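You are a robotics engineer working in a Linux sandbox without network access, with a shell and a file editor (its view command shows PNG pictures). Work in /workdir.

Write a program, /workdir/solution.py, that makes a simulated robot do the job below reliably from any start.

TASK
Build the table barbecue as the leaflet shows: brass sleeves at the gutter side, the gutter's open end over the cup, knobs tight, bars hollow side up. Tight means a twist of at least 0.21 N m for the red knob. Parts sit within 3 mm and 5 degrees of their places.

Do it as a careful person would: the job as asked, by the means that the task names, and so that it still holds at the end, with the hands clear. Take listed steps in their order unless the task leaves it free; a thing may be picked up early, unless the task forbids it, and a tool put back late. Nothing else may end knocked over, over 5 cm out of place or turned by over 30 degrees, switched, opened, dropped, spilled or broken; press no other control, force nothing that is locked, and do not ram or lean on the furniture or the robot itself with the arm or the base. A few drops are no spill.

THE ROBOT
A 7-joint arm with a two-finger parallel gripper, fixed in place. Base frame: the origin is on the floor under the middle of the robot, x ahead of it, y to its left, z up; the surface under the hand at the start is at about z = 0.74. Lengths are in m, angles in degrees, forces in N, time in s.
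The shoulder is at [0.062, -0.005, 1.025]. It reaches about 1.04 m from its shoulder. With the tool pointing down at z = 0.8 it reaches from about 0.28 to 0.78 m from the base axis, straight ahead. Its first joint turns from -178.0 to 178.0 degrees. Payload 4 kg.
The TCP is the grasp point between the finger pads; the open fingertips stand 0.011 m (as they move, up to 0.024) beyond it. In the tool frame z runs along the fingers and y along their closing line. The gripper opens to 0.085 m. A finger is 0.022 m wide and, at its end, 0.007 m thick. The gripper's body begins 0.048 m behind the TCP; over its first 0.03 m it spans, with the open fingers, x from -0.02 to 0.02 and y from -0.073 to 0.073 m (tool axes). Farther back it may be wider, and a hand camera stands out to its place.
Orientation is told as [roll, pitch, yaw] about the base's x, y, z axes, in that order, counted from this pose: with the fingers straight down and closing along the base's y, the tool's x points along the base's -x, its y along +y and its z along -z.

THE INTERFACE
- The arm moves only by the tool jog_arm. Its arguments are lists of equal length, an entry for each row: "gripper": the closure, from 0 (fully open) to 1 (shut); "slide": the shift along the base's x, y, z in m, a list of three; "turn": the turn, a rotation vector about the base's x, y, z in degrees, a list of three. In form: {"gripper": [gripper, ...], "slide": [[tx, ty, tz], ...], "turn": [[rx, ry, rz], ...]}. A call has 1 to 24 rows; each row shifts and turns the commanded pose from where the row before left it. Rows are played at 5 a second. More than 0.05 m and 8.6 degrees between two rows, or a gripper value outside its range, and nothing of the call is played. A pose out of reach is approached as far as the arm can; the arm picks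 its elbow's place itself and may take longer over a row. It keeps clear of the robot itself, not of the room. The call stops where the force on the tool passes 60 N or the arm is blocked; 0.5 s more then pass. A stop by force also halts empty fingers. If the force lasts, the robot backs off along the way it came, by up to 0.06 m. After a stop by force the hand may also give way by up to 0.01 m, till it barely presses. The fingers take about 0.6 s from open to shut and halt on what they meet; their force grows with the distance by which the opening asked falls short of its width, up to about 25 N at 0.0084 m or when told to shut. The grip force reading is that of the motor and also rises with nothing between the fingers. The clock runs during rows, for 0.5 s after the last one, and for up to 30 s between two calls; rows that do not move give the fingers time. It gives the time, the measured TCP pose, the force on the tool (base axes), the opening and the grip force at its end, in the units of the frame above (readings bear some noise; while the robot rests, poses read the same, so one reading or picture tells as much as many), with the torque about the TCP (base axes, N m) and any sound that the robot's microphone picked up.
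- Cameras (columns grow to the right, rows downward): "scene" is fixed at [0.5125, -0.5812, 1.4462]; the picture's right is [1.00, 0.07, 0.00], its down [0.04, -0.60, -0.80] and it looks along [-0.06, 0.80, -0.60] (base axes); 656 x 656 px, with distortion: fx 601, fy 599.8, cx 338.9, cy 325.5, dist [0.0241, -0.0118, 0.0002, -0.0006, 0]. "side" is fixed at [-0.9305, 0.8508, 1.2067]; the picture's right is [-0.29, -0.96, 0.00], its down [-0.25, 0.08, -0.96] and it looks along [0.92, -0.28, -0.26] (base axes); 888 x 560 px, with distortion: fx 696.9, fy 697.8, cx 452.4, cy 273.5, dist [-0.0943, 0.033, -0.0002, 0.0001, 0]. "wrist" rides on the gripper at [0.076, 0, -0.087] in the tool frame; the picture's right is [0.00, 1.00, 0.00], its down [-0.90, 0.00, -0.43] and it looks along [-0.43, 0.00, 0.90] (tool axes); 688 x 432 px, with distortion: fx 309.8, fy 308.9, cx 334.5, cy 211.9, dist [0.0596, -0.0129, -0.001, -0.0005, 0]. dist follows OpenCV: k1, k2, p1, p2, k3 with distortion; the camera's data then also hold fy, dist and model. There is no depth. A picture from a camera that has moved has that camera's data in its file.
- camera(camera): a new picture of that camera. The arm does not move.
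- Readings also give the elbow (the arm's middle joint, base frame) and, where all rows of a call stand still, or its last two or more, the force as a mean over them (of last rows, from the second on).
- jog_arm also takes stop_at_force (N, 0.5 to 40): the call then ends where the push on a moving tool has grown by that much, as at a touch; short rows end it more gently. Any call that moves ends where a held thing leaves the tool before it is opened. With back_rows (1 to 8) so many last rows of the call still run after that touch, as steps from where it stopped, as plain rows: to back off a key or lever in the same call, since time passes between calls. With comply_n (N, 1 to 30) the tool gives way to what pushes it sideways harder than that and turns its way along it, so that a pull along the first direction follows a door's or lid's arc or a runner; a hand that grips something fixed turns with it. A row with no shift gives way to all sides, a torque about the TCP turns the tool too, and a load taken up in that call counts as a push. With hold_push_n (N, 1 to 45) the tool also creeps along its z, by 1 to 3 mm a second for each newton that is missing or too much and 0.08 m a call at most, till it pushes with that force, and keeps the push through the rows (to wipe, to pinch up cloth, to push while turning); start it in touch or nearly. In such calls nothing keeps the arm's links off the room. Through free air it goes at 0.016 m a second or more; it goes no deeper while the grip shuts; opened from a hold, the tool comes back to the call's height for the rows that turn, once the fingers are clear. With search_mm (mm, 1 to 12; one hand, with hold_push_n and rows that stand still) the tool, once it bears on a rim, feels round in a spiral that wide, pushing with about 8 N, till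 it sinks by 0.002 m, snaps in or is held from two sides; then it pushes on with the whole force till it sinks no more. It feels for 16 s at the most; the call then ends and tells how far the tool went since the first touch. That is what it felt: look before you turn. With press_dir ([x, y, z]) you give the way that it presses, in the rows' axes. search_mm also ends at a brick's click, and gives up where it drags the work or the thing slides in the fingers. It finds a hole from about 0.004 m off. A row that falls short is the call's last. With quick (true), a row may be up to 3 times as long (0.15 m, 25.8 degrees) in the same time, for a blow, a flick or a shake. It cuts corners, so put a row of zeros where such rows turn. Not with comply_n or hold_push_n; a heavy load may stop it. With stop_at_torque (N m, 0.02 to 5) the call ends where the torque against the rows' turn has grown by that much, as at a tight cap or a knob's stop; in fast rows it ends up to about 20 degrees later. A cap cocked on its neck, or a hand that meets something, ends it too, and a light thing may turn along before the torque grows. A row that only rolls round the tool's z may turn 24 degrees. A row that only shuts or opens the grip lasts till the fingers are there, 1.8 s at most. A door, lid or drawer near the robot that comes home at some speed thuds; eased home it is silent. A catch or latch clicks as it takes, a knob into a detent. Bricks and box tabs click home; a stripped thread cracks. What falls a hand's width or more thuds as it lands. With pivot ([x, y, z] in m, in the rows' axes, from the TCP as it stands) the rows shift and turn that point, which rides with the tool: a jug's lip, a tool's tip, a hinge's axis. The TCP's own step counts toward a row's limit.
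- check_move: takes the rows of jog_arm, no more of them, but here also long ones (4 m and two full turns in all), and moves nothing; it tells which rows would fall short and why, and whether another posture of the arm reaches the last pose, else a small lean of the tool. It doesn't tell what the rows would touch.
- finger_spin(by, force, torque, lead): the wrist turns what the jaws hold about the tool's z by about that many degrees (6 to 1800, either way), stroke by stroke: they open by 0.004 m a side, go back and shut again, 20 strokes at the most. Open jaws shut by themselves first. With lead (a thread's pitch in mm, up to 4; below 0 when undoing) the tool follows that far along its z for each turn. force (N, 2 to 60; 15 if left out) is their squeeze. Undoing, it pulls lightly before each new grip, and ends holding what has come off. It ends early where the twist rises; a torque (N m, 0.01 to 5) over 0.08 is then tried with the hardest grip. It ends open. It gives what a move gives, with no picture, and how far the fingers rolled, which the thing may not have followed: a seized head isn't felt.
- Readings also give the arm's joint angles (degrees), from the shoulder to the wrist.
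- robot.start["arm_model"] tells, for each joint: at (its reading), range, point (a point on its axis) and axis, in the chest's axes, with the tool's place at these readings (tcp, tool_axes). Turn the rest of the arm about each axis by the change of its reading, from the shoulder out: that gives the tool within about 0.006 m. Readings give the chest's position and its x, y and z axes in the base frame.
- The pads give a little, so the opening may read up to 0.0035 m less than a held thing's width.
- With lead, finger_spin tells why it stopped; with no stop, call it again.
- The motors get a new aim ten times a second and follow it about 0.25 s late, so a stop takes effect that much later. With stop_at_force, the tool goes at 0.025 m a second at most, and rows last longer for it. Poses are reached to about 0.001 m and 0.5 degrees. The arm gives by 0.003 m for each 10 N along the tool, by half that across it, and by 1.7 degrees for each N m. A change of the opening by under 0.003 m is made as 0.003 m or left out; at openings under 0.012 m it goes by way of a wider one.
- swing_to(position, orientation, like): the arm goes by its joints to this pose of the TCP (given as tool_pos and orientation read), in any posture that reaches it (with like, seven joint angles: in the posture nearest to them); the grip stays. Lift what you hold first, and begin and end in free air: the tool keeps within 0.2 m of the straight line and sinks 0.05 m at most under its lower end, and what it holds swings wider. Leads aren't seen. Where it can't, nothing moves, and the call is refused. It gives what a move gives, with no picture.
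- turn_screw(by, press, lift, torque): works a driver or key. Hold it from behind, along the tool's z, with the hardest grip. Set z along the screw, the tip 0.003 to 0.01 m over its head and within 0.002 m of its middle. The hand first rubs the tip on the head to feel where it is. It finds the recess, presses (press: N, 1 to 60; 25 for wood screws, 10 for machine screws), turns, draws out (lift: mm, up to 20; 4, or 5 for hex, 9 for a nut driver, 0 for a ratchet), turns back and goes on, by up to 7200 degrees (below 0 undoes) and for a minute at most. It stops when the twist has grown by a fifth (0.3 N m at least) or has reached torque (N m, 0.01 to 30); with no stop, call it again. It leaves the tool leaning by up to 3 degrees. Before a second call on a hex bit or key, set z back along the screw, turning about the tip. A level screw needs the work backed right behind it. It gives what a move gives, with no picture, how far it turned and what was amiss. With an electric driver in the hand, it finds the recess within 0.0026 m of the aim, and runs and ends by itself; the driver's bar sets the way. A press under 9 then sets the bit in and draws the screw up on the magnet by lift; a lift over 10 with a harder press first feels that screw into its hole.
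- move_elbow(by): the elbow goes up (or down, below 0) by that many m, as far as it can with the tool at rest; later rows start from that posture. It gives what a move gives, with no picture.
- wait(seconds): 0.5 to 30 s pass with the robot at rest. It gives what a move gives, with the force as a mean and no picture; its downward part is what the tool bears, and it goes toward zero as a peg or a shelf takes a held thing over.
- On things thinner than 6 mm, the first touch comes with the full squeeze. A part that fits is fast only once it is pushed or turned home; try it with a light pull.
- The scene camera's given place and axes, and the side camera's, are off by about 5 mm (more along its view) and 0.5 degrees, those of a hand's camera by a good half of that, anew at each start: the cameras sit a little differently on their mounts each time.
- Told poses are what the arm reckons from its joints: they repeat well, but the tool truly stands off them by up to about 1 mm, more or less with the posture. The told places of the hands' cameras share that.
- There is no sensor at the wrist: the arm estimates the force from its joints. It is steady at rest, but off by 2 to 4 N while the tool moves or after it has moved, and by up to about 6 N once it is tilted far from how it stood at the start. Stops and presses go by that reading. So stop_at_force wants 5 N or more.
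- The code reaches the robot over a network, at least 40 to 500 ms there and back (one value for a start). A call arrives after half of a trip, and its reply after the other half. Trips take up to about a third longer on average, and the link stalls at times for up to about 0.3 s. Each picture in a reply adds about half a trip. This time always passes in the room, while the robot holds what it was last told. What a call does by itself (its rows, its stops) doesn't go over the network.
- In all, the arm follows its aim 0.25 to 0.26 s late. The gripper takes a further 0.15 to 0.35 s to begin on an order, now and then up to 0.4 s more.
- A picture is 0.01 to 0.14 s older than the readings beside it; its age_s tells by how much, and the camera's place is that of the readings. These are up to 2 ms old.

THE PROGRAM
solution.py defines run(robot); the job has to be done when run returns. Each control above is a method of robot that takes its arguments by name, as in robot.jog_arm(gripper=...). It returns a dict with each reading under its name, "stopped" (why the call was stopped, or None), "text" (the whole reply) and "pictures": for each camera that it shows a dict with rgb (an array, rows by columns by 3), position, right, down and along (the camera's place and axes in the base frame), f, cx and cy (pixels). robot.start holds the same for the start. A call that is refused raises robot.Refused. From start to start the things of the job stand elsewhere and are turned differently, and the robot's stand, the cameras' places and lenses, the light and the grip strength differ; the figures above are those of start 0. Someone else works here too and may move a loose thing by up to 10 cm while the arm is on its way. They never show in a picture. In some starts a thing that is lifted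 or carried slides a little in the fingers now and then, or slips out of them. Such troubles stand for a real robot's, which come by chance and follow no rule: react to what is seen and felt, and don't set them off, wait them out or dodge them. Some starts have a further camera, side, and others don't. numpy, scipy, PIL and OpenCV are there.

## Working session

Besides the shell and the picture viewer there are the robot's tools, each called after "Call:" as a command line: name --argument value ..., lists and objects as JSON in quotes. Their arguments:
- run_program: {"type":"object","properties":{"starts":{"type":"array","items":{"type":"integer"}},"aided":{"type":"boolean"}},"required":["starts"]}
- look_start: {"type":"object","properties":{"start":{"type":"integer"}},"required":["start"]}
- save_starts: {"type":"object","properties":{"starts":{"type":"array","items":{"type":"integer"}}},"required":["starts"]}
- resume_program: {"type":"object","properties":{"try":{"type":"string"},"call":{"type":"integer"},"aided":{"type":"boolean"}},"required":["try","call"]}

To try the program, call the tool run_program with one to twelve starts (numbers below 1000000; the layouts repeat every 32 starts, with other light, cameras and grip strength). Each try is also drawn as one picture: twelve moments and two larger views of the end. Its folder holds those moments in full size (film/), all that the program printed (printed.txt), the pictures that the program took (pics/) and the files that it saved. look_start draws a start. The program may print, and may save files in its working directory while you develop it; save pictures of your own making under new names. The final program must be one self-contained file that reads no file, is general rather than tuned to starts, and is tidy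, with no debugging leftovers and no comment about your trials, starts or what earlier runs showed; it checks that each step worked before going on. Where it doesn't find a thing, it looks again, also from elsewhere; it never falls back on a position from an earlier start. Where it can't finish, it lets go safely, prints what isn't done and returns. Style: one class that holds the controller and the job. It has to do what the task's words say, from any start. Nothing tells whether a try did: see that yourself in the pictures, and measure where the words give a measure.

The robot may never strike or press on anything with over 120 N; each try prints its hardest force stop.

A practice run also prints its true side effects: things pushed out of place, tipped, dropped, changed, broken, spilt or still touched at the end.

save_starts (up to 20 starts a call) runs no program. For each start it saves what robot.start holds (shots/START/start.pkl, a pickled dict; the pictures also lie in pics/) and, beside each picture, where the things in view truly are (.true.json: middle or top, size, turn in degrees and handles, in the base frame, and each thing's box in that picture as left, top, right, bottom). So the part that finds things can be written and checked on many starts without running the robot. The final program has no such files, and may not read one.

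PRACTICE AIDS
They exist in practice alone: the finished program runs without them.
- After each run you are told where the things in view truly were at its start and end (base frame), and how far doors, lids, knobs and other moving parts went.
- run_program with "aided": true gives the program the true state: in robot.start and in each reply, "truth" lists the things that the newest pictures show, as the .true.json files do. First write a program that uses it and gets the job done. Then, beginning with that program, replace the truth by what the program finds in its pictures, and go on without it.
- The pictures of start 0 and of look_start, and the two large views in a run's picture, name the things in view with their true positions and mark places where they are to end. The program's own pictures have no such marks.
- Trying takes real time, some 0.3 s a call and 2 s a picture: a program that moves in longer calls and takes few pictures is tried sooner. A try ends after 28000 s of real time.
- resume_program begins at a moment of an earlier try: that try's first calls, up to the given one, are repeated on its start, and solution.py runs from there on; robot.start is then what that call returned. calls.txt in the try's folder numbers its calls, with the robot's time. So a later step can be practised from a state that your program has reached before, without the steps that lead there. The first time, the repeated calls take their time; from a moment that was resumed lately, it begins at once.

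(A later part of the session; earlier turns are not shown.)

Call:
run_program --starts '[5,10,11,14,15,16,18,19]' --aided true

```text
start 5: the program ran to its end; ended at 1934 s after 1154 calls; force stops 0; side effects: none; picture: runs/022_start5/film.png
truly, at the start (base frame, m): firebrick middle [0.418, 0.153, 0.751], turned 47.0 degrees; firebrick middle [0.499, 0.124, 0.751], turned 46.0 degrees; fat cup middle [0.641, 0.245, 0.757], turned -24.0 degrees; fat gutter middle [0.254, 0.307, 0.75], turned -38.0 degrees; notched rail middle [0.605, 0.13, 0.748], turned -138.0 degrees; short brass sleeve middle [0.153, 0.436, 0.751], turned -55.0 degrees; short brass sleeve middle [0.165, 0.312, 0.751], turned 49.0 degrees; notched rail middle [0.73, 0.12, 0.748], turned -132.0 degrees; long black sleeve middle [0.234, 0.214, 0.756], turned 112.0 degrees; long black sleeve middle [0.311, 0.141, 0.756], turned -100.0 degrees; grill bar middle [0.122, 0.497, 0.751], turned -44.0 degrees; grill bar middle [0.092, 0.535, 0.751], turned -42.0 degrees; grill bar middle [0.045, 0.565, 0.751], turned -44.0 degrees; grill bar middle [0.016, 0.603, 0.751], turned -46.0 degrees; grill bar middle [-0.038, 0.646, 0.751], turned -48.0 degrees; grill bar middle [-0.089, 0.759, 0.751], turned -42.0 degrees
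truly, at the end (base frame, m): firebrick middle [0.361, 0.431, 0.775], turned 135.0 degrees; firebrick middle [0.418, 0.489, 0.775], turned 135.0 degrees; fat cup middle [0.398, 0.282, 0.766], turned 5.0 degrees; fat gutter middle [0.306, 0.378, 0.8], turned -45.0 degrees; notched rail middle [0.446, 0.517, 0.83], turned -45.0 degrees; short brass sleeve middle [0.236, 0.498, 0.801], turned -55.0 degrees; short brass sleeve middle [0.427, 0.307, 0.801], turned 79.0 degrees; notched rail middle [0.332, 0.403, 0.82], turned -45.0 degrees; long black sleeve middle [0.541, 0.42, 0.806], turned -8.0 degrees; long black sleeve middle [0.35, 0.612, 0.806], turned -18.0 degrees; grill bar middle [0.317, 0.53, 0.83], turned -45.0 degrees; grill bar middle [0.345, 0.501, 0.83], turned -45.0 degrees; grill bar middle [0.402, 0.445, 0.83], turned -45.0 degrees; grill bar middle [0.431, 0.417, 0.83], turned -45.0 degrees; grill bar middle [0.374, 0.473, 0.83], turned -45.0 degrees; grill bar middle [0.459, 0.389, 0.83], turned -45.0 degrees

start 10: the program ran to its end; ended at 2675 s after 1515 calls; force stops 0; side effects: none; picture: runs/022_start10/film.png
truly, at the start (base frame, m): firebrick middle [0.576, 0.171, 0.751], turned 38.0 degrees; firebrick middle [0.622, 0.088, 0.751], turned 46.0 degrees; fat cup middle [0.817, 0.269, 0.757], turned -115.0 degrees; fat gutter middle [0.374, 0.349, 0.75], turned -47.0 degrees; notched rail middle [0.718, 0.091, 0.748], turned 45.0 degrees; short brass sleeve middle [0.217, 0.372, 0.751], turned -114.0 degrees; short brass sleeve middle [0.297, 0.293, 0.751], turned -53.0 degrees; notched rail middle [0.845, 0.052, 0.748], turned -159.0 degrees; long black sleeve middle [0.385, 0.238, 0.756], turned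 -17.0 degrees; long black sleeve middle [0.477, 0.205, 0.756], turned -140.0 degrees; grill bar middle [0.302, 0.534, 0.751], turned -44.0 degrees; grill bar middle [0.244, 0.541, 0.751], turned -45.0 degrees; grill bar middle [0.198, 0.569, 0.751], turned -49.0 degrees; grill bar middle [0.167, 0.611, 0.751], turned -46.0 degrees; grill bar middle [0.127, 0.683, 0.751], turned -55.0 degrees; grill bar middle [0.128, 0.781, 0.751], turned -46.0 degrees
truly, at the end (base frame, m): firebrick middle [0.559, 0.487, 0.775], turned -45.0 degrees; firebrick middle [0.501, 0.43, 0.775], turned -45.0 degrees; fat cup middle [0.539, 0.28, 0.766], turned -71.0 degrees; fat gutter middle [0.447, 0.377, 0.8], turned -45.0 degrees; notched rail middle [0.587, 0.516, 0.83], turned -45.0 degrees; short brass sleeve middle [0.377, 0.497, 0.801], turned -112.0 degrees; short brass sleeve middle [0.569, 0.307, 0.801], turned -69.0 degrees; notched rail middle [0.472, 0.402, 0.82], turned 135.0 degrees; long black sleeve middle [0.491, 0.611, 0.806], turned 158.0 degrees; long black sleeve middle [0.681, 0.42, 0.806], turned -140.0 degrees; grill bar middle [0.28, 0.55, 0.752], turned -45.0 degrees; grill bar middle [0.241, 0.543, 0.751], turned -45.0 degrees; grill bar middle [0.459, 0.53, 0.83], turned -45.0 degrees; grill bar middle [0.488, 0.502, 0.831], turned -45.0 degrees; grill bar middle [0.516, 0.474, 0.831], turned -45.0 degrees; grill bar middle [0.544, 0.445, 0.831], turned -45.0 degrees
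Not done: step 19, the bar is not in its place.
Not done: step 20, the bar is not in its place.

start 11: the program ran to its end; ended at 2393 s after 1487 calls; force stops 0; side effects: none; picture: runs/022_start11/film.png
truly, at the start (base frame, m): firebrick middle [0.575, 0.224, 0.751], turned 44.0 degrees; firebrick middle [0.638, 0.169, 0.751], turned 44.0 degrees; fat cup middle [0.717, 0.397, 0.757], turned 64.0 degrees; fat gutter middle [0.376, 0.412, 0.75], turned -52.0 degrees; notched rail middle [0.734, 0.128, 0.748], turned 54.0 degrees; short brass sleeve middle [0.178, 0.459, 0.751], turned 143.0 degrees; short brass sleeve middle [0.318, 0.383, 0.751], turned -39.0 degrees; notched rail middle [0.821, 0.064, 0.748], turned 31.0 degrees; long black sleeve middle [0.469, 0.285, 0.756], turned -29.0 degrees; long black sleeve middle [0.473, 0.218, 0.756], turned -173.0 degrees; grill bar middle [0.278, 0.585, 0.751], turned -46.0 degrees; grill bar middle [0.238, 0.61, 0.751], turned -43.0 degrees; grill bar middle [0.19, 0.639, 0.751], turned -45.0 degrees; grill bar middle [0.174, 0.694, 0.751], turned -43.0 degrees; grill bar middle [0.104, 0.693, 0.751], turned -46.0 degrees; grill bar middle [0.067, 0.793, 0.751], turned 140.0 degrees
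truly, at the end (base frame, m): firebrick middle [0.558, 0.557, 0.775], turned 134.0 degrees; firebrick middle [0.5, 0.501, 0.775], turned 135.0 degrees; fat cup middle [0.537, 0.352, 0.766], turned 68.0 degrees; fat gutter middle [0.447, 0.449, 0.8], turned -45.0 degrees; notched rail middle [0.587, 0.586, 0.83], turned 135.0 degrees; short brass sleeve middle [0.567, 0.378, 0.801], turned 95.0 degrees; short brass sleeve middle [0.378, 0.57, 0.801], turned -40.0 degrees; notched rail middle [0.472, 0.473, 0.82], turned 135.0 degrees; long black sleeve middle [0.492, 0.683, 0.806], turned -8.0 degrees; long black sleeve middle [0.682, 0.49, 0.806], turned -159.0 degrees; grill bar middle [0.544, 0.515, 0.83], turned -45.0 degrees; grill bar middle [0.572, 0.487, 0.83], turned -45.0 degrees; grill bar middle [0.46, 0.602, 0.831], turned -45.0 degrees; grill bar middle [0.516, 0.544, 0.83], turned -45.0 degrees; grill bar middle [0.488, 0.573, 0.83], turned -45.0 degrees; grill bar middle [0.601, 0.459, 0.831], turned 135.0 degrees
Not done: step 11, the knob could not be proved tight.
Not done: step 12, the knob could not be proved tight.

start 14: the program ran to its end; ended at 554 s after 299 calls; force stops 0; side effects: none; picture: runs/022_start14/film.png
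truly, at the start (base frame, m): firebrick middle [0.542, 0.061, 0.751], turned 41.0 degrees; firebrick middle [0.612, 0.004, 0.751], turned 43.0 degrees; fat cup middle [0.789, 0.155, 0.757], turned 76.0 degrees; fat gutter middle [0.326, 0.238, 0.75], turned -41.0 degrees; notched rail middle [0.678, -0.027, 0.748], turned 47.0 degrees; short brass sleeve middle [0.227, 0.267, 0.751], turned -52.0 degrees; short brass sleeve middle [0.255, 0.189, 0.751], turned -34.0 degrees; notched rail middle [0.754, -0.095, 0.748], turned 50.0 degrees; long black sleeve middle [0.428, 0.126, 0.756], turned 48.0 degrees; long black sleeve middle [0.429, 0.049, 0.756], turned 104.0 degrees; grill bar middle [0.221, 0.386, 0.751], turned -45.0 degrees; grill bar middle [0.202, 0.433, 0.751], turned -47.0 degrees; grill bar middle [0.187, 0.5, 0.751], turned -46.0 degrees; grill bar middle [0.123, 0.5, 0.751], turned -46.0 degrees; grill bar middle [0.087, 0.532, 0.751], turned -44.0 degrees; grill bar middle [0.044, 0.597, 0.751], turned -60.0 degrees
truly, at the end (base frame, m): firebrick middle [0.525, 0.382, 0.775], turned -45.0 degrees; firebrick middle [0.466, 0.324, 0.775], turned -45.0 degrees; fat cup middle [0.504, 0.175, 0.766], turned 106.0 degrees; fat gutter middle [0.413, 0.271, 0.8], turned -45.0 degrees; notched rail middle [0.678, -0.027, 0.748], turned 47.0 degrees; short brass sleeve middle [0.229, 0.395, 0.767], turned -10.0 degrees; short brass sleeve middle [0.342, 0.393, 0.801], turned 117.0 degrees; notched rail middle [0.754, -0.095, 0.748], turned 50.0 degrees; long black sleeve middle [0.428, 0.126, 0.756], turned 48.0 degrees; long black sleeve middle [0.429, 0.049, 0.756], turned 104.0 degrees; grill bar middle [0.221, 0.386, 0.751], turned -45.0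 degrees; grill bar middle [0.202, 0.433, 0.751], turned -47.0 degrees; grill bar middle [0.187, 0.5, 0.751], turned -46.0 degrees; grill bar middle [0.123, 0.5, 0.751], turned -46.0 degrees; grill bar middle [0.087, 0.532, 0.751], turned -44.0 degrees; grill bar middle [0.044, 0.597, 0.751], turned -60.0 degrees
Not done: step 6, the brass sleeve is not in its place.
Not done: step 7, the black sleeve is not in its place.
Not done: step 8, the black sleeve is not in its place.
Not done: step 9, the rail is not in its place.
Not done: step 10, the rail is not in its place.
Not done: step 11, the knob is not in its place.
Not done: step 12, the knob is not in its place.
Not done: step 13, the knob is not in its place.
Not done: step 14, the knob is not in its place.
Not done: step 15, the bar is not in its place.
Not done: step 16, the bar is not in its place.
Not done: step 17, the bar is not in its place.
Not done: step 18, the bar is not in its place.
Not done: step 19, the bar is not in its place.
Not done: step 20, the bar is not in its place.

start 15: the program ran to its end; ended at 1834 s after 935 calls; force stops 0; side effects: none; picture: runs/022_start15/film.png
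truly, at the start (base frame, m): firebrick middle [0.551, 0.204, 0.751], turned 41.0 degrees; firebrick middle [0.627, 0.135, 0.751], turned 55.0 degrees; fat cup middle [0.718, 0.341, 0.757], turned 77.0 degrees; fat gutter middle [0.372, 0.34, 0.75], turned -48.0 degrees; notched rail middle [0.848, 0.098, 0.748], turned -149.0 degrees; short brass sleeve middle [0.246, 0.476, 0.751], turned 154.0 degrees; short brass sleeve middle [0.253, 0.353, 0.751], turned -50.0 degrees; notched rail middle [0.746, 0.11, 0.748], turned 46.0 degrees; long black sleeve middle [0.374, 0.183, 0.756], turned -23.0 degrees; long black sleeve middle [0.421, 0.2, 0.756], turned -16.0 degrees; grill bar middle [0.226, 0.529, 0.751], turned -41.0 degrees; grill bar middle [0.207, 0.585, 0.751], turned -45.0 degrees; grill bar middle [0.14, 0.592, 0.751], turned -44.0 degrees; grill bar middle [0.122, 0.639, 0.751], turned -46.0 degrees; grill bar middle [0.125, 0.713, 0.751], turned -47.0 degrees; grill bar middle [0.082, 0.769, 0.751], turned 141.0 degrees
truly, at the end (base frame, m): firebrick middle [0.522, 0.524, 0.775], turned 135.0 degrees; firebrick middle [0.467, 0.466, 0.775], turned 135.0 degrees; fat cup middle [0.503, 0.317, 0.766], turned 77.0 degrees; fat gutter middle [0.413, 0.414, 0.8], turned -45.0 degrees; notched rail middle [0.438, 0.439, 0.82], turned -45.0 degrees; short brass sleeve middle [0.342, 0.534, 0.801], turned 127.0 degrees; short brass sleeve middle [0.534, 0.343, 0.801], turned -48.0 degrees; notched rail middle [0.551, 0.552, 0.83], turned 135.0 degrees; long black sleeve middle [0.646, 0.456, 0.806], turned 53.0 degrees; long black sleeve middle [0.455, 0.647, 0.806], turned 44.0 degrees; grill bar middle [0.226, 0.529, 0.751], turned -41.0 degrees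; grill bar middle [0.207, 0.585, 0.751], turned -45.0 degrees; grill bar middle [0.14, 0.592, 0.751], turned -44.0 degrees; grill bar middle [0.122, 0.639, 0.751], turned -46.0 degrees; grill bar middle [0.125, 0.713, 0.751], turned -47.0 degrees; grill bar middle [0.082, 0.769, 0.751], turned 141.0 degrees
Not done: step 14, the knob is not in its place.
Not done: step 15, the bar is not in its place.
Not done: step 16, the bar is not in its place.
Not done: step 17, the bar is not in its place.
Not done: step 18, the bar is not in its place.
Not done: step 19, the bar is not in its place.
Not done: step 20, the bar is not in its place.

start 16: the program ran to its end; ended at 2057 s after 1084 calls; force stops 0; side effects: none; picture: runs/022_start16/film.png
truly, at the start (base frame, m): firebrick middle [0.598, 0.241, 0.751], turned 45.0 degrees; firebrick middle [0.645, 0.17, 0.751], turned 44.0 degrees; fat cup middle [0.762, 0.328, 0.757], turned 72.0 degrees; fat gutter middle [0.406, 0.394, 0.75], turned -43.0 degrees; notched rail middle [0.753, 0.16, 0.748], turned 54.0 degrees; short brass sleeve middle [0.295, 0.502, 0.751], turned -90.0 degrees; short brass sleeve middle [0.245, 0.474, 0.751], turned -66.0 degrees; notched rail middle [0.842, 0.138, 0.748], turned -135.0 degrees; long black sleeve middle [0.395, 0.337, 0.756], turned -49.0 degrees; long black sleeve middle [0.472, 0.241, 0.756], turned -60.0 degrees; grill bar middle [0.276, 0.587, 0.751], turned -43.0 degrees; grill bar middle [0.232, 0.611, 0.751], turned -44.0 degrees; grill bar middle [0.193, 0.639, 0.751], turned -44.0 degrees; grill bar middle [0.148, 0.663, 0.751], turned -46.0 degrees; grill bar middle [0.107, 0.692, 0.751], turned -43.0 degrees; grill bar middle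 [0.07, 0.757, 0.751], turned -40.0 degrees
truly, at the end (base frame, m): firebrick middle [0.557, 0.558, 0.775], turned 135.0 degrees; firebrick middle [0.501, 0.502, 0.775], turned 135.0 degrees; fat cup middle [0.538, 0.351, 0.766], turned 87.0 degrees; fat gutter middle [0.449, 0.448, 0.8], turned -45.0 degrees; notched rail middle [0.586, 0.586, 0.83], turned 135.0 degrees; short brass sleeve middle [0.378, 0.569, 0.801], turned -143.0 degrees; short brass sleeve middle [0.569, 0.377, 0.801], turned -111.0 degrees; notched rail middle [0.474, 0.473, 0.82], turned -45.0 degrees; long black sleeve middle [0.491, 0.681, 0.806], turned -49.0 degrees; long black sleeve middle [0.682, 0.491, 0.806], turned -45.0 degrees; grill bar middle [0.276, 0.587, 0.751], turned -43.0 degrees; grill bar middle [0.232, 0.611, 0.751], turned -44.0 degrees; grill bar middle [0.193, 0.639, 0.751], turned -44.0 degrees; grill bar middle [0.148, 0.663, 0.751], turned -46.0 degrees; grill bar middle [0.107, 0.692, 0.751], turned -43.0 degrees; grill bar middle [0.07, 0.757, 0.751], turned -40.0 degrees
Not done: step 14, the knob is not in its place.
Not done: step 15, the bar is not in its place.
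Not done: step 16, the bar is not in its place.
Not done: step 17, the bar is not in its place.
Not done: step 18, the bar is not in its place.
Not done: step 19, the bar is not in its place.
Not done: step 20, the bar is not in its place.

start 18: the program ran to its end; ended at 2185 s after 1190 calls; force stops 0; side effects: none; picture: runs/022_start18/film.png
truly, at the start (base frame, m): firebrick middle [0.585, 0.17, 0.751], turned 42.0 degrees; firebrick middle [0.631, 0.084, 0.751], turned 48.0 degrees; fat cup middle [0.817, 0.259, 0.757], turned 33.0 degrees; fat gutter middle [0.4, 0.323, 0.75], turned -50.0 degrees; notched rail middle [0.771, 0.091, 0.748], turned -128.0 degrees; short brass sleeve middle [0.224, 0.393, 0.751], turned -146.0 degrees; short brass sleeve middle [0.372, 0.275, 0.751], turned -131.0 degrees; notched rail middle [0.82, 0.009, 0.748], turned -149.0 degrees; long black sleeve middle [0.389, 0.228, 0.756], turned -42.0 degrees; long black sleeve middle [0.478, 0.091, 0.756], turned -110.0 degrees; grill bar middle [0.252, 0.5, 0.751], turned 135.0 degrees; grill bar middle [0.216, 0.527, 0.751], turned -45.0 degrees; grill bar middle [0.197, 0.57, 0.751], turned -43.0 degrees; grill bar middle [0.178, 0.628, 0.751], turned -46.0 degrees; grill bar middle [0.116, 0.645, 0.751], turned -38.0 degrees; grill bar middle [0.061, 0.726, 0.751], turned 114.0 degrees
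truly, at the end (base frame, m): firebrick middle [0.558, 0.487, 0.775], turned -45.0 degrees; firebrick middle [0.501, 0.43, 0.775], turned -45.0 degrees; fat cup middle [0.538, 0.281, 0.766], turned 62.0 degrees; fat gutter middle [0.448, 0.377, 0.8], turned -45.0 degrees; notched rail middle [0.585, 0.515, 0.83], turned 135.0 degrees; short brass sleeve middle [0.378, 0.497, 0.801], turned -144.0 degrees; short brass sleeve middle [0.569, 0.306, 0.801], turned -126.0 degrees; notched rail middle [0.473, 0.402, 0.82], turned 135.0 degrees; long black sleeve middle [0.491, 0.61, 0.806], turned -23.0 degrees; long black sleeve middle [0.681, 0.42, 0.806], turned -94.0 degrees; grill bar middle [0.515, 0.473, 0.831], turned 135.0 degrees; grill bar middle [0.6, 0.388, 0.83], turned -45.0 degrees; grill bar middle [0.572, 0.416, 0.831], turned -45.0 degrees; grill bar middle [0.458, 0.528, 0.83], turned -45.0 degrees; grill bar middle [0.487, 0.501, 0.83], turned -45.0 degrees; grill bar middle [0.544, 0.445, 0.831], turned 135.0 degrees
Not done: step 14, the knob could not be proved tight.

start 19: the program ran to its end; ended at 2354 s after 1282 calls; force stops 0; side effects: none; picture: runs/022_start19/film.png
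truly, at the start (base frame, m): firebrick middle [0.491, 0.223, 0.751], turned 41.0 degrees; firebrick middle [0.562, 0.169, 0.751], turned 47.0 degrees; fat cup middle [0.681, 0.264, 0.757], turned -41.0 degrees; fat gutter middle [0.34, 0.387, 0.75], turned -47.0 degrees; notched rail middle [0.679, 0.172, 0.748], turned 45.0 degrees; short brass sleeve middle [0.147, 0.43, 0.751], turned -46.0 degrees; short brass sleeve middle [0.266, 0.387, 0.751], turned 14.0 degrees; notched rail middle [0.709, 0.055, 0.748], turned -154.0 degrees; long black sleeve middle [0.298, 0.296, 0.756], turned -63.0 degrees; long black sleeve middle [0.374, 0.272, 0.756], turned -52.0 degrees; grill bar middle [0.183, 0.555, 0.751], turned -44.0 degrees; grill bar middle [0.198, 0.63, 0.751], turned -45.0 degrees; grill bar middle [0.123, 0.643, 0.751], turned -46.0 degrees; grill bar middle [0.086, 0.665, 0.751], turned -46.0 degrees; grill bar middle [0.051, 0.7, 0.751], turned -47.0 degrees; grill bar middle [-0.02, 0.783, 0.751], turned -25.0 degrees
truly, at the end (base frame, m): firebrick middle [0.488, 0.56, 0.775], turned 135.0 degrees; firebrick middle [0.43, 0.503, 0.775], turned 135.0 degrees; fat cup middle [0.468, 0.352, 0.766], turned 18.0 degrees; fat gutter middle [0.377, 0.449, 0.8], turned -45.0 degrees; notched rail middle [0.516, 0.586, 0.83], turned 135.0 degrees; short brass sleeve middle [0.498, 0.378, 0.801], turned -83.0 degrees; short brass sleeve middle [0.307, 0.57, 0.801], turned -8.0 degrees; notched rail middle [0.403, 0.474, 0.82], turned -45.0 degrees; long black sleeve middle [0.612, 0.49, 0.806], turned -32.0 degrees; long black sleeve middle [0.421, 0.683, 0.806], turned -7.0 degrees; grill bar middle [0.446, 0.545, 0.831], turned -45.0 degrees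; grill bar middle [0.474, 0.516, 0.831], turned -45.0 degrees; grill bar middle [0.501, 0.487, 0.83], turned -45.0 degrees; grill bar middle [0.53, 0.459, 0.83], turned -45.0 degrees; grill bar middle [0.389, 0.602, 0.831], turned -45.0 degrees; grill bar middle [0.417, 0.573, 0.83], turned -45.0 degrees
Not done: step 12, the knob could not be proved tight.
```

```bash
cd /workdir; python dev/cond.py 022_start10 022_start14 | cut -c1-700
```

```text
== 022_start10

38 brick p20 r0: rc.60 rc.65 h.92 h.92 set0.1 P.97(0.7,-0.2,-0.4|0.0,-0.4,-0.5) e23 <straightened [ 62.  71.  58.  23. -34.  95. -86.] [ 44.  12.   1.  88.  -0.  80. -86.>
98 brick p20 r0: rc.68 rc.71 h.93 h.94 set-0.6 P.95(0.2,-0.4,-1.3|0.2,-0.2,0.1) e19
133 cup p25 r0: rc.52 rc.82 rc.75 h.81 h.83 set-0.1 P.49(-0.4,1.3,0.1|-0.3,-0.0,0.0)
167 gutter p20 r0: rc.83 rc.73 h.74 B(-0.8,0.9,-2.2|-0.03) h.80 set0.0 P.84(0.2,-0.5,0.5|0.2,0.5,0.2) e20
192 brass  p10 r0: rc.79 rc.82 rc.82 h.68(0.0,-0.7,-2.2|0.05) B(0.5,-0.5,-1.8|0.04) h.68 set-0.6 P.80(0.4,-0.6,0.3|-0.5,-0.0,-0.0)
226 brass  p10 r0: rc.82 rc.83 rc.74 h.73 h.74 set-0.7 P.80(0.7,-0.1,-0.0|-0.9,0.1,0.0)
264 black  p15 r0: rc.92 rc.93 rc.70 <dropped 9 38 [-100.1 -210.9 20.5> FAILED 27.500 None held at [-132.4 -201.7 35.1 | 0.19 0.20 7 <truth [[-131, -215, 10, 90]]> <askew ['0.41/294', '0.40/294', '0.40/295']> rescan {}
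296 black  p55 r0: rc.80 rc.79 rc.60 <travel stopped in row 20: the held thing left the tool; the command [117.  45.  55. 1> FAILED 9.900 stopped in row 20: the held thing left the tool <truth [[-115, -170, 16, 180]]> <askew ['0.89/296', '0.35/291', '0.36/294']> rescan {}
338 black  p15 r0: rc.85 rc.81 rc.59 h.61 h.59 set-0.5 P.70(0.3,0.4,0.1|-0.2,0.1,0.0)
377 black  p15 r0: rc.93 rc.95 rc.64 h.66 h.63 set-0.2 P.78(-0.1,0.1,-0.1|0.0,0.2,0.0)
418 rail p10 r6: rc.89 rc.74 h.81 h.79 set0.0 P.66(-0.0,0.5,0.4|1.4,-0.2,-0.2) e30 <straightened [ 58.  65.  62.  21. -46.  96. -83.] [ 38.  13.  -7.  88.   1.  80. -84.>
462 rail p20 r0: rc.82 rc.84 h.89 h.88 B(-0.9,-1.3,2.0|0.03) set0.3 P.83(-0.5,-0.9,0.3|0.5,0.4,-0.0) e44
506 knob p20 r0: rc.78 rc.66 rc.54 <dropped 2 35 [-36.6 -228.1 19.2 |> FAILED 35.100 None held at [-72.7 -217.6 20.2 | 0.09 -0.00 7 <truth []> <askew ['0.38/268', '0.15/363', '0.07/323']> rescan {}
537 knob p20 r0: rc.77 rc.66 rc.58 h.52(-1.5,-0.7,-0.2|-0.72) h.59 set0.0 first7.7 P.71(0.6,1.2,-0.1|-0.0,0.1,-0.0) k-2.8/25.6 t0.10 k-2.7/15.9 t0.32 k-2.7/15.8 t0.16 k-2.6/15.6 t0.40 k-2.9/14.5 tight True P.75(-0.8,1.5,-0.2|0.2,0.1,0.0)
859 knob p20 r0: rc.82 rc.67 rc.68 <dropped 1 20 [298.7 -15.4 19.6 |> FAILED 34.800 None held at [275.5 9.6 20.0 | 0.00 0.10 78.22 <truth []> <askew ['0.36/258', '0.37/289', '0.11/341']> rescan {}
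892 knob p20 r0: rc.80 rc.61 rc.63 h.66 h.71 set-0.8 first6.9 P.71(-0.7,-0.5,-0.2|0.0,0.1,-0.0) k0.3/6.0 t0.51 k0.8/27.6 t0.32 k0.5/25.6 t0.48 k0.6/25.0 tight True P.79(-0.4,1.5,0.0|-0.2,-0.0,0.0)
1188 knob p10 r0: rc.71 rc.72 rc.61 h.42 h.50 set-1.1 first6.5 P.80(0.0,-1.0,-0.2|0.2,0.0,0.0) k0.1/27.4 t0.17 k0.2/26.7 t0.00 k0.5/16.5 t0.37 k0.4/15.9 t0.32 k1.0/15.4 tight True P.69(0.1,0.8,-0.2|0.0,0.2,-0.0)
1477 knob p10 r0: rc.80 rc.67 rc.72 h.52 h.54 set-1.1 first6.4 P.57(-0.1,-0.2,-0.2|0.2,-0.1,0.0) k-0.4/14.1 t0.36 k-0.5/12.3 t0.37 k-0.5/10.1 tight True P.67(0.4,0.3,0.0|0.1,0.1,0.0)
1727 bar p20 r0: rc.93 rc.94 h.88 h.88 set0.1 P.95(1.0,-0.2,0.2|-0.2,0.2,-0.2) e10
1763 bar p20 r0: rc.93 rc.94 <dropped 5 25 [-301.1 -100.2 51.0> FAILED 30.400 None held at [-273.3 -84.4 51.5 | -0.28 -0.80  <truth [[-319, -110, 11, 0]]> <askew ['0.57/2377', '0.42/2517', '0.31/2461']> rescan {}
1795 bar p20 r0: rc.96 rc.88 h.85 h.86 set1.3 P.94(1.1,-0.1,-0.6|0.2,0.2,-0.1) e8
1841 bar p20 r0: rc.96 rc.94 <travel stopped in row 4: the held thing left the tool; the commande [ 67.  34.  -4.  > FAILED 12.500 stopped in row 4: the held thing left the tool <truth [[-241, -110, 12, 89], [-263, -143, 11, 0]]> <askew ['0.26/2452', '0.24/2460', '0.41/2311']> rescan {'bar': 2} rescan {'bar': 1} rescan {'bar': 1}
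1932 bar p20 r0: rc.87 rc.80 down7.6 FAILED 32.500 stopped in row 3: the force on the tool change <truth [[-243, -111, 12, 89], [-266, -145, 11, 0]]> <askew ['0.78/2746', '0.77/2746', '0.77/2746']> rescan {'bar': 2} rescan {'bar': 2} rescan {'bar': 2}
2019 bar p20 r0: rc.91 rc.93 h.86 h.85 set0.2 P.92(0.9,-0.1,-0.0|-0.3,0.2,-0.1) e11
2059 bar p25 r0: rc.90 rc.88 <travel stopped in row 9: the held thing left the tool; the commande [ 82.  61.  -2.  > FAILED 11.600 stopped in row 9: the held thing left the tool <truth [[-242, -112, 12, 89], [-264, -145, 11, 0], [-450, -26, 11, 0]]> <askew ['0.34/2615', '0.34/2615', '0.31/2601']> rescan {'bar': 2} rescan {'bar': 1} rescan {'bar': 1}
2151 bar p20 r0: rc.31 FAILED 84.700 None held at None <truth [[-242, -112, 12, 89], [-264, -145, 11, 0]]> <askew ['0.80/2744', '0.44/2459', '0.49/2745']> rescan {'bar': 2} rescan {'bar': 1} rescan {'bar': 1}
2222 bar p20 r0: rc.32 FAILED 84.700 None held at None <truth [[-242, -112, 12, 89], [-264, -145, 11, 0]]> <askew ['0.80/2744', '0.45/2605', '0.45/2459']> rescan {'bar': 2} rescan {'bar': 1} rescan {'bar': 2}
2294 bar p20 r0: rc.92 rc.91 h.88 h.90 set0.1 P.91(0.4,-0.2,-0.2|-0.1,0.1,-0.1) e11 NO PLAN bar rescan {'bar': 1} rescan {'bar': 1}
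2379 bar p20 r0: rc.32 FAILED 85.300 None held at None <truth [[-242, -112, 12, 89], [-264, -145, 11, 0]]> <askew ['0.81/2744', '0.45/2305', '0.45/2603']> rescan {'bar': 2} rescan {'bar': 1} rescan {'bar': 1}
2455 bar p20 r0: rc.30 FAILED 85.300 None held at None <truth [[-242, -112, 12, 89], [-264, -145, 11, 0]]> <askew ['0.79/2744', '0.44/2461', '0.76/2744']> rescan {'bar': 2} rescan {'bar': 1} rescan {'bar': 1}
2526 bar p20 r0: rc.31 FAILED 85.300 None held at None <truth [[-242, -112, 12, 89]]> <askew ['0.78/2744', '0.41/2459', '0.57/2744']> rescan {'bar': 2} rescan {'bar': 1} rescan {'bar': 1}
2597 bar p20 r0: rc.32(-3.6,0.3) FAILED 85.300 None held at None <truth [[-242, -112, 12, 89], [-264, -145, 11, 0]]> <askew ['0.81/2744', '0.49/2589', '0.45/2461']> rescan {'bar': 2} rescan {'bar': 1} rescan {'bar': 2} NO PLAN bar
== 022_start14

73 brick p20 r0: rc.67 rc.72 h.96 h.94 set-0.3 P.95(0.6,0.1,-0.1|0.2,-1.1,-0.5) e24 <straightened [ 75.  58.  60.  67. -28.  72. -72.] [ 37.  12.  -3.  88.   1.  80. -72.>
137 brick p20 r0: rc.67 rc.78 h.97 h.95 set-1.1 P.95(0.2,-0.4,-1.3|0.3,-0.3,0.1) e17
170 cup p15 r0: rc.75 rc.85 rc.83 h.84 h.85 set-0.2 P.88(0.3,0.2,-0.2|0.1,0.0,-0.0)
204 gutter p20 r0: rc.80 rc.71 h.74 h.72 B(0.2,0.4,-1.6|0.01) set-0.2 P.78(0.1,-0.6,-0.6|0.7,-0.4,0.2) e18 <straightened [ 92.  40.  65. 101. -18.  57. -70.] [ 35.  13.  -3.  88.   0.  80. -71.>
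243 brass  p10 r0: rc.87 rc.84 rc.76 <dropped 8 21 [-208.7 -143.6 44.2> FAILED 28.600 None held at [-208.7 -108.0 64.9 | 0.10 -0.10  <truth [[-207, -162, 33, 0]]> <askew ['0.27/345', '0.27/261', '0.18/290']> rescan {'brass sleeve': 1} rescan {'brass sleeve': 1} rescan {'brass sleeve': 1}
327 brass  p15 r0: rc.93 rc.87 rc.71 h.78 h.72 set-0.7 P.84(0.0,0.2,0.2|-0.4,0.1,-0.0) NO PLAN brass sleeve rescan {'brass sleeve': 1} rescan {'brass sleeve': 1} NO PLAN brass sleeve rescan {'brass sleeve': 1} rescan {'brass sleeve': 1} NO PLAN brass sleeve rescan {'brass sleeve': 1} rescan {'brass sleeve': 1} NO PLAN brass sleeve
```

```bash
cd /workdir && python dev/cond.py 022_start11 022_start15 022_start16 022_start18 022_start19 022_start5 | grep -E "==|knob|FAILED|NO " | sed -e 's/ rc\.[0-9]*//g; s/<straightened[^>]*>//g' | cut -c1-620
```

```text
== 022_start11
143 cup p20 r0: <dropped 11 19 [148.7 -91.2 116.1 |> FAILED 42.000 None held at [133.3 -118.6 116.2 | -0.19 -0.40 <truth [[235, -79, 18, 90]]> <follow 0.634 [0.8 1.2 0.0 | -0.00 0.00 -0.06]> <askew ['0.49/324', '0.47/336', '0.39/326']> rescan {}
477 rail p10 r14: <dropped 8 33 [335.4 -52.9 50.6 |> FAILED 24.500 None held at [305.9 -33.9 99.3 | -4.73 0.07 12 <truth [[349, -65, 8, 0]]> <askew ['0.70/1548', '0.51/1495', '0.58/1550']> rescan {}
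613 knob p35 r0: <dropped 2 31 [-138.2 -233.7 28.5> FAILED 35.200 None held at [-165.6 -213.6 44.2 | 0.16 -0.00  <truth []> <askew ['0.33/284', '0.25/294', '0.17/355']> rescan {}
646 knob p35 r0: h.82(0.5,-1.2,-0.7|0.03) h.77 B(0.3,0.4,-0.0|0.00) set-1.4 first6.9 P.79(1.0,0.1,0.0|0.3,0.1,0.0) STOP STOP STOP STOP STOP STOP STOP STOP STOP STOP STOP STOP STOP STOP STOP STOP STOP STOP STOP STOP STOP STOP k2.4/24.9 t0.14 k2.6/3.7 t-0.15 k2.1/3.0 t-0.03 k2.7/10.9 t-0.07 k2.0/5.4 t-0.11 k1.7/2.6 t0.02 k0.9/11.5 t-0.01 k1.7/2.7 t-0.02 k1.6/5.4 t0.06 k0.4/21.7 t-0.06 k0.7/19.8 t0.21 k0.6/19.2 t0.28 k0.2/16.2 t0.34 k2.1/17.7 t0.16 k1.8/18.0 tight False P.75(-0.1,0.1,-0.0|-0.1,-0.0,0.0) 
1130 knob p30 r0: <dropped 2 17 [211.1 -24.7 59.5 |> FAILED 34.800 None held at [208.5 9.7 59.6 | -0.09 0.50 123. <truth []> <askew ['0.24/291', '0.19/323', '0.14/381']> rescan {}Traceback (most recent call last):
  File "/workdir/dev/cond.py", line 14, in <module>
    on=True; print(out); m=re.search(r'STEP (.*?) \[(\S+) (\S+).*pitch (\d+) roll (\d+)',l); out='%s %s p%s r%s:'%(w[0].split('.')[0],m[1][:6],m[4],m[5])
                                                                                                                                      ~^^^
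TypeError: 'NoneType' object is not subscriptable
```

```bash
cd /workdir && sed -i 's/pitch (\\d+) roll/pitch (-?\\d+) roll/' dev/cond.py && python dev/cond.py 022_start11 022_start15 022_start16 022_start18 022_start19 022_start5 | grep -E "==|knob|FAILED|NO " | sed -e 's/ rc\.[0-9]*//g; s/<straightened[^>]*>//g; s/\( STOP\)\{3,\}/ STOPS/; s/held at \[\([^|]*\)|[^<]*/at \1/; s/<askew[^>]*>//' | tail -n +7 | cut -c1-520
```

```text
1163 knob p-35 r0: h.65(-0.4,1.3,-0.3|0.08) h.70 set0.5
1205 knob p55 r0: h.70(0.3,-1.5,-2.5|2.13) h.71 set-0.7 
1249 knob p30 r0: h.76(-0.1,-1.3,0.8|-0.02) h.79 set-0.4 first7.3 P.85(-0.4,-0.6,-0.1|-0.1,0.1,-0.0) k1.1/29.3 t0.19 k0.4/27.9 t0.19 k2.2/26.1 t0.23 k0.4/24.6 t-0.02 k1.3/24.1 t0.09 k1.2/23.1 tight False P.77(1.2,0.9,-0.1|-0.2,-0.0,0.0)
1596 knob p10 r0:(2.3,1.7) h.60(0.0,-1.2,0.2|-0.02) h.56 set-0.5 first6.7 P.75(-0.2,-0.5,-0.3|0.5,-0.0,0.0) k0.1/19.0 t0.53 k-0.1/11.9 t0.38 k-0.1/11.2 t0.27 k0.2/10.0 tight True P.64(-0.1,1.5,-0.2|-0.2,0.1,-0.0)
1867 knob p10 r0: h.58(0.4,-1.1,0.7|-0.04) h.59 set-0.1 first7.2 P.69(-0.6,-1.8,-0.1|0.1,-0.1,0.0) <follow 0.620 [1.0 0.8 -0.0 | -0.00 0.00 -0.39]> P.59(0.1,-1.0,-0.1|0.2,0.0,0.0) k-0.2/10.8 t0.02 k0.2/5.5 t0.41 k-0.2/3.6 t0.43 k-0.4/1.2 tight True P.72(0.1,1.3,-0.1|0.2,0.2,0.0)
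== 022_start15
75 brick p20 r0: <dropped 12 25 [107.8 -50.8 114.7 |> FAILED 61.500 None at 81.3 -27.4 116.0 <truth [[111, -19, 54, 10]]> <follow 0.675 [-0.1 -0.2 0.0 | 0.00 0.00 0.01]>  <found askew [112.0 -19.8 43.0 | -1.32 9.41 142.28]> rescan {}
227 cup p10 r0: FAILED 42.900 None held at None <truth [[230, -34, 17, 0]]>  rescan {}
363 brass  p10 r0: <dropped 7 30 [50.1 -231.1 42.6 |> FAILED 27.600 None at 83.3 -219.9 43.5 <truth [[41, -234, 11, 0]]>  rescan {}
624 knob p25 r0: h.72 h.67 set-0.3 first6.6 P.89(0.1,1.2,-0.3|-0.2,0.1,0.0) k0.3/21.8 t0.45 k1.6/21.8 t0.29 k-0.1/22.1 tight True P.75(0.5,0.7,-0.1|0.1,0.1,-0.0) 
961 knob p20 r0: <dropped 5 12 [183.2 70.1 131.1 |> FAILED 35.100 None at 153.8 79.2 131.4 <truth []> <follow 0.710 [0.3 -0.3 0.0 | -0.00 0.00 0.09]>  rescan {}
993 knob p20 r0: h.73 h.71 set-1.2 first6.4 P.75(-0.2,0.7,-0.2|0.0,0.0,0.0) k-1.8/12.5 t0.73 k0.7/10.2 t0.34 k-1.8/9.4 tight True P.81(-0.6,-0.6,-0.0|-0.0,-0.0,0.0)
1311 knob p10 r0: <dropped 10 29 [-143.2 -201.0 44.8> FAILED 34.800 None at -176.5 -189.8 44.0 <truth []>  rescan {}
1348 knob p10 r0: h.52 h.63 set-1.6 first5.5 B(-0.8,-1.7,0.4|0.02) P.73(0.5,1.2,-0.3|0.1,0.0,-0.0) k-0.4/17.8 t0.37 k-0.4/15.8 t0.39 k-0.5/13.7 tight True P.66(0.5,-0.7,-0.0|0.5,0.3,0.0) NO PLAN knob rescan {'knob': 1} rescan {'knob': 1} NO PLAN knob rescan {'knob': 1} rescan {'knob': 1} NO PLAN knob rescan {'knob': 1} rescan {'knob': 1} NO PLAN knob
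== 022_start16
101 brick p20 r0: <dropped 7 28 [243.5 -112.0 103.1> FAILED 61.600 None at 220.9 -100.7 116.0 <truth [[254, -120, 11, 0]]>  rescan {}
266 brass  p10 r0: <dropped 9 18 [-210.6 -89.1 91.0 |> FAILED 28.000 None at -186.3 -80.8 116.2 <truth [[-179, -129, 10, 90]]>  rescan {}
677 knob p35 r0: h.87(-3.1,-1.3,-1.3|5.25) B(-0.3,-0.2,0.0|0.00) h.77 set0.5 first8.2 P.33(0.1,0.7,-0.0|-0.1,-0.0,-0.0) <follow 0.678 [-0.0 -0.5 -0.0 | 0.00 -0.00 0.16]> P.10(0.2,-0.8,-0.0|0.2,-0.1,-0.0) <follow 0.730 [0.1 0.6 0.0 | -0.00 -0.00 -0.04]>  rescan {} <misfit inf> <truth []> 
766 knob p35 r0: h.82 h.63 set-2.1 first5.3 P.77(0.4,-0.1,-0.5|0.0,-0.0,0.0) STOPS k-1.6/22.0 t0.34 k-1.5/10.1 t-0.01 k-1.7/4.4 t0.00 k-1.9/10.6 t-0.01 k-1.8/5.4 t0.01 k-1.3/0.8 t-0.01 k-2.0/10.6 t-0.03 k-1.8/5.2 t0.32 k-2.1/4.3 t0.01 k0.5/20.5 t0.46 k-2.5/21.3 t0.47 k-1.1/21.7 tight True P.73(0.9,0.4,-0.1|-0.1,-0.0,0.0) 
1291 knob p30 r0: h.76 h.77 set-1.9 first3.9 P.82(-1.0,0.6,-0.0|-0.2,-0.0,-0.0) k1.3/16.3 t0.52 k0.5/13.6 t0.52 k1.5/12.8 tight True P.86(0.1,0.2,0.2|-0.4,-0.2,-0.0)
1629 knob p10 r0: <dropped 7 33 [-20.3 -218.9 19.5 |> FAILED 34.700 None at -53.8 -212.5 20.3 <truth []>  rescan {}
1669 knob p10 r0: h.53 h.68 set-1.1 first6.3 P.76(-0.2,1.7,-0.4|0.0,-0.0,0.0) k0.4/20.7 t0.27 k0.3/19.8 t0.50 k0.1/18.5 tight True P.72(-0.2,0.0,0.0|0.3,0.1,0.0) NO PLAN knob rescan {} NO PLAN knob rescan {} NO PLAN knob rescan {} NO PLAN knob
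== 022_start18
107 brick p20 r0: <dropped 7 29 [251.2 -125.6 60.3 |> FAILED 61.600 None at 222.1 -107.8 99.0 <truth [[265, -133, 11, 0]]>  rescan {}
308 brass  p10 r0: <dropped 7 26 [121.4 -208.4 35.5 |> FAILED 27.700 None at 153.6 -196.9 19.8 <truth [[107, -208, 11, 0]]>  rescan {}
559 knob p20 r0: <dropped 4 30 [-165.3 -206.4 43.6> FAILED 34.700 None at -194.5 -186.4 43.3 <truth []>  rescan {}
596 knob p20 r0: h.68 h.71 set-0.3 first6.8 P.74(0.7,0.4,-0.1|0.2,0.1,0.0) k2.4/9.8 t0.28 k-1.0/30.0 t0.31 k-0.2/1.2 t0.29 k-0.8/0.4 tight True P.79(-0.7,0.2,-0.1|-0.1,-0.0,0.0)
922 knob p15 r0: h.58 h.58 set-0.5 first7.0 P.73(-0.5,0.1,-0.2|0.1,0.1,0.0) k0.7/15.2 t0.60 k2.0/3.4 t0.36 k0.9/3.8 t0.30 k0.1/3.9 tight True P.84(0.0,0.1,0.2|-0.1,-0.0,-0.0)
1244 knob p10 r0: <dropped 1 26 [-46.4 -247.3 20.6 |> FAILED 34.400 None at -78.9 -234.1 19.9 <truth []>  rescan {}
1280 knob p10 r0: h.46 h.45 set-0.8 first6.5 P.77(-0.0,-1.1,-0.2|0.0,-0.0,0.0) k1.4/15.9 t0.41 k0.6/5.4 t0.47 k1.0/5.3 t0.42 k0.9/5.0 tight True P.55(0.4,0.3,-0.1|0.0,0.1,-0.0)
1574 knob p10 r0: h.62 B(-0.2,-1.3,0.1|0.03) h.59 B(0.6,0.1,-1.6|0.02) set-0.6 first6.6 B(-0.2,-1.6,0.6|0.05) P.58(-0.1,-0.4,-0.3|-0.1,0.0,-0.0) k0.1/11.1 t0.43 k-0.4/0.2 t0.20 k-0.6/29.8 t0.15 k-0.3/29.5 t0.16 k0.0/29.1 t0.11 k-0.5/28.9 t0.08 k-0.5/28.4 tight False B(-0.3,-1.1,-0.1|-0.00) P.68(0.2,-0.5,-0.1|0.4,0.2,0.0)
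== 022_start19
154 cup p10 r0: FAILED 43.300 None held at None <truth [[368, 32, 17, 0]]>  rescan {}
253 brass  p10 r0: <dropped 4 24 [-102.3 -214.5 18.6> FAILED 28.100 None at -135.8 -203.2 35.4 <truth [[-91, -219, 11, 0]]>  rescan {}
515 rail p10 r0: <dropped 9 37 [369.4 -87.2 20.3 |> FAILED 25.000 None at 333.4 -76.0 44.3 <truth [[391, -95, 8, 0]]>  rescan {}
605 knob p30 r0: <dropped 3 58 [223.2 -27.6 44.3 |> FAILED 34.300 None at 218.0 -63.3 45.1 <truth []>  rescan {}
642 knob p30 r0: down-1.5 h.74 h.75 set-1.8 first5.9 P.90(0.5,0.8,-0.3|0.0,0.2,-0.0) k1.3/16.7 t0.58 k1.3/11.2 t0.36 k0.2/9.7 t0.32 k-0.6/9.8 tight True B(0.1,-1.7,-0.7|-0.02) P.82(-0.3,1.3,0.1|-0.2,0.0,-0.0) 
1003 knob p20 r0: h.66 h.62 set-0.8 first7.0 B(-0.1,-2.5,-0.5|-0.03) P.74(-0.3,3.1,-0.2|-0.0,0.0,0.0) <follow 0.710 [-0.0 0.8 0.0 | -0.00 0.00 -0.06]> P.68(-0.2,-0.4,-0.4|-0.3,0.1,0.0) k-0.5/23.2 t0.24 k-0.4/21.4 t0.45 k0.1/10.7 t0.17 k0.4/10.8 t0.17 k-0.2/10.9 t0.19 k1.3/10.5 t0.04 k-0.1/10.4 t0.35 k0.4/10.0 tight False P.70(-0.3,1.3,0.2|-0.3,0.1,-0.0)
1403 knob p10 r0: <dropped 5 28 [-84.0 -250.9 19.1 |> FAILED 35.100 None at -114.6 -233.3 19.3 <truth []>  rescan {}
1439 knob p10 r0: h.60 h.58 set-1.0 first6.5 P.67(-0.0,-1.0,-0.3|0.2,0.0,0.0) k0.0/12.5 t0.17 k-0.1/7.1 t0.41 k-0.2/5.7 t0.47 k-0.2/1.0 t0.45 k-0.2/0.2 t0.25 k0.1/29.6 tight True P.74(0.2,-0.0,-0.1|0.1,0.2,-0.0)
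1787 knob p10 r0: h.53 h.52 set-0.9 first6.5 P.69(-0.2,-0.2,-0.2|-0.1,0.1,0.0) k-0.3/26.8 t0.34 k-0.0/24.1 t0.43 k0.1/21.7 tight True P.69(-0.1,0.1,-0.0|0.2,0.1,0.0)
== 022_start5
263 black  p10 r0: <dropped 10 48 [21.5 -239.1 52.0 |> FAILED 27.600 None at -12.8 -229.7 44.5 <truth [[35, -243, 16, 0]]>  rescan {}
458 knob p10 r0: h.48 h.49 set-0.8 first6.4 P.64(-0.3,-1.2,-0.1|0.5,0.1,0.0) k-0.0/22.8 t0.30 k-0.2/15.8 t0.27 k-0.1/14.2 t0.31 k0.1/11.4 tight True P.62(-0.1,0.1,-0.1|-0.1,0.1,0.0)
724 knob p10 r0: <dropped 1 13 [228.1 45.9 58.0 | 0> FAILED 34.800 None at 215.0 70.7 107.6 <truth []>  rescan {}
753 knob p10 r0: h.59 B(0.1,1.7,-0.8|-0.07) h.61 set-0.6 first6.8 B(-0.5,2.0,0.2|-0.08) P.70(-0.6,-0.5,-0.2|-0.1,-0.0,0.0) k-0.2/0.3 t0.31 k-0.2/14.2 t0.57 k-0.2/13.7 t0.59 k-0.6/13.2 tight True B(-0.4,1.6,-0.2|0.01) P.71(0.1,-0.0,-0.1|-0.2,0.1,-0.0)
1018 knob p10 r0: h.55 h.55 set-1.1 first6.2 P.71(-0.1,-0.3,-0.1|0.3,0.1,0.0) k0.1/16.9 t0.65 k0.5/2.9 t0.31 k0.5/2.3 t0.34 k0.0/2.0 tight True P.72(0.0,-0.2,-0.2|-0.3,0.1,-0.0)
1286 knob p10 r0: <dropped 4 30 [70.8 -243.6 18.8 |> FAILED 34.800 None at 101.6 -227.5 19.6 <truth []>  rescan {}
1320 knob p10 r0: h.63 h.63 set-1.0 first6.6 B(0.4,1.8,-0.1|0.03) P.63(-0.2,-0.3,-0.2|0.1,-0.0,-0.0) k0.4/24.0 t0.43 k-0.2/1.5 t0.37 k0.1/1.1 t0.40 k-0.3/0.4 tight True P.68(-0.2,0.6,-0.0|0.2,0.2,0.0)
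1815 bar p30 r0: <dropped 11 47 [-370.3 -14.2 20.9 |> FAILED 30.700 None at -336.3 -0.9 20.1 <truth [[-392, -24, 11, 0]]>  rescan {}
```

```bash
cd /workdir && awk '$1>=670 && $1<=760' runs/022_start11/log.txt | cut -c1-260 | head -24
```

```text
 677.1   held 0.828 48 [0.5 -1.2 -0.7 | 0.08 0.03 0.00] px 3.183 
 677.1   base 0.518 40 [-0.2 0.1 -0.0 | -0.00 -0.00 -0.00]
 681.3   held 0.772 48 [0.0 -0.1 1.0 | 0.02 0.07 0.00] px 0.329 
 681.3   base 0.484 45 [0.3 0.4 -0.0 | -0.00 0.00 0.00]
 684.9   over [0.2 0.5 13.6 | 0.25 0.03 0.18] [-1.2, -1.0, -0.6]
 686.8   set -1.365 [-0.1 0.2 6.6 | 0.17 0.03 0.12] [2.1, -2.5, -0.1] None
 690.2   first stroke 100.000 [0.4 -1.6 6.9 | 0.50 0.23 80.19] [-1.3, -4.2, 0.3] None
 694.1   base 0.776 355 [-0.1 -0.9 -1.0 | 0.00 -0.01 0.02]
 694.1   placed 0.797 61 [1.0 0.1 0.0 | 0.27 0.06 0.00] 
 705.5     stroke 100 w 27.5 [-0.8 0.3 0.9 | 0.08 0.10 34.46] [-2.4, 2.4, 0.5] [-0.15, 0.19, 0.03] fell short
 712.9     stroke 100 w 27.5 [-1.1 0.2 0.1 | 0.08 -0.20 34.56] [-0.4, 4.2, -0.6] [-0.02, 0.12, -0.05] fell short
 722.7     stroke 100 w 26.0 [-1.0 0.0 0.0 | 0.16 -0.00 34.41] [-1.3, 1.5, -1.6] [0.17, 0.21, 0.0] fell short
 732.2     stroke 100 w 28.1 [-0.7 0.4 -0.8 | 0.08 -0.10 34.76] [-3.2, 0.7, -1.1] [0.07, 0.3, 0.13] fell short
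 741.7     stroke 100 w 27.2 [-1.3 -0.1 0.4 | -0.00 0.20 34.80] [-1.9, 0.4, -0.8] [0.0, 0.38, 0.08] fell short
 751.6     stroke 100 w 26.9 [-0.2 0.6 -0.3 | 0.25 -0.00 34.47] [-3.1, 3.1, -0.9] [0.08, 0.33, 0.12] fell short
 759.0     stroke 100 w 28.1 [-0.6 0.1 0.6 | -0.16 -0.10 34.39] [-2.7, 2.6, 0.2] [0.01, 0.24, -0.03] fell short
```

```bash
cd /workdir && ls runs/022_start11 | head -30; awk '{print}' runs/022_start11/calls.txt | sed -n '1,3p' | cut -c1-300; grep -n -E " (69[4-9]|70[0-9]|71[0-3])\.[0-9]" runs/022_start11/calls.txt | cut -c1-420 | head -20
```

```text
calls.txt
end.json
film
film.png
log.txt
pics
printed.txt
solution.py
state0.pkl
state1.pkl
state10.pkl
state11.pkl
state12.pkl
state13.pkl
state14.pkl
state15.pkl
state16.pkl
state17.pkl
state18.pkl
state19.pkl
state2.pkl
state3.pkl
state4.pkl
state5.pkl
state6.pkl
state7.pkl
state8.pkl
state9.pkl
1 1.1 s jog_arm
2 1.9 s jog_arm
3 5.3 s swing_to
455:455 694.1 s jog_arm
456:456 694.2 s camera
457:457 698.6 s jog_arm
458:458 700.5 s jog_arm
459:459 701.4 s jog_arm
460:460 702.2 s jog_arm
461:461 705.5 s jog_arm
462:462 708.8 s jog_arm
463:463 709.5 s jog_arm
464:464 712.9 s jog_arm
```

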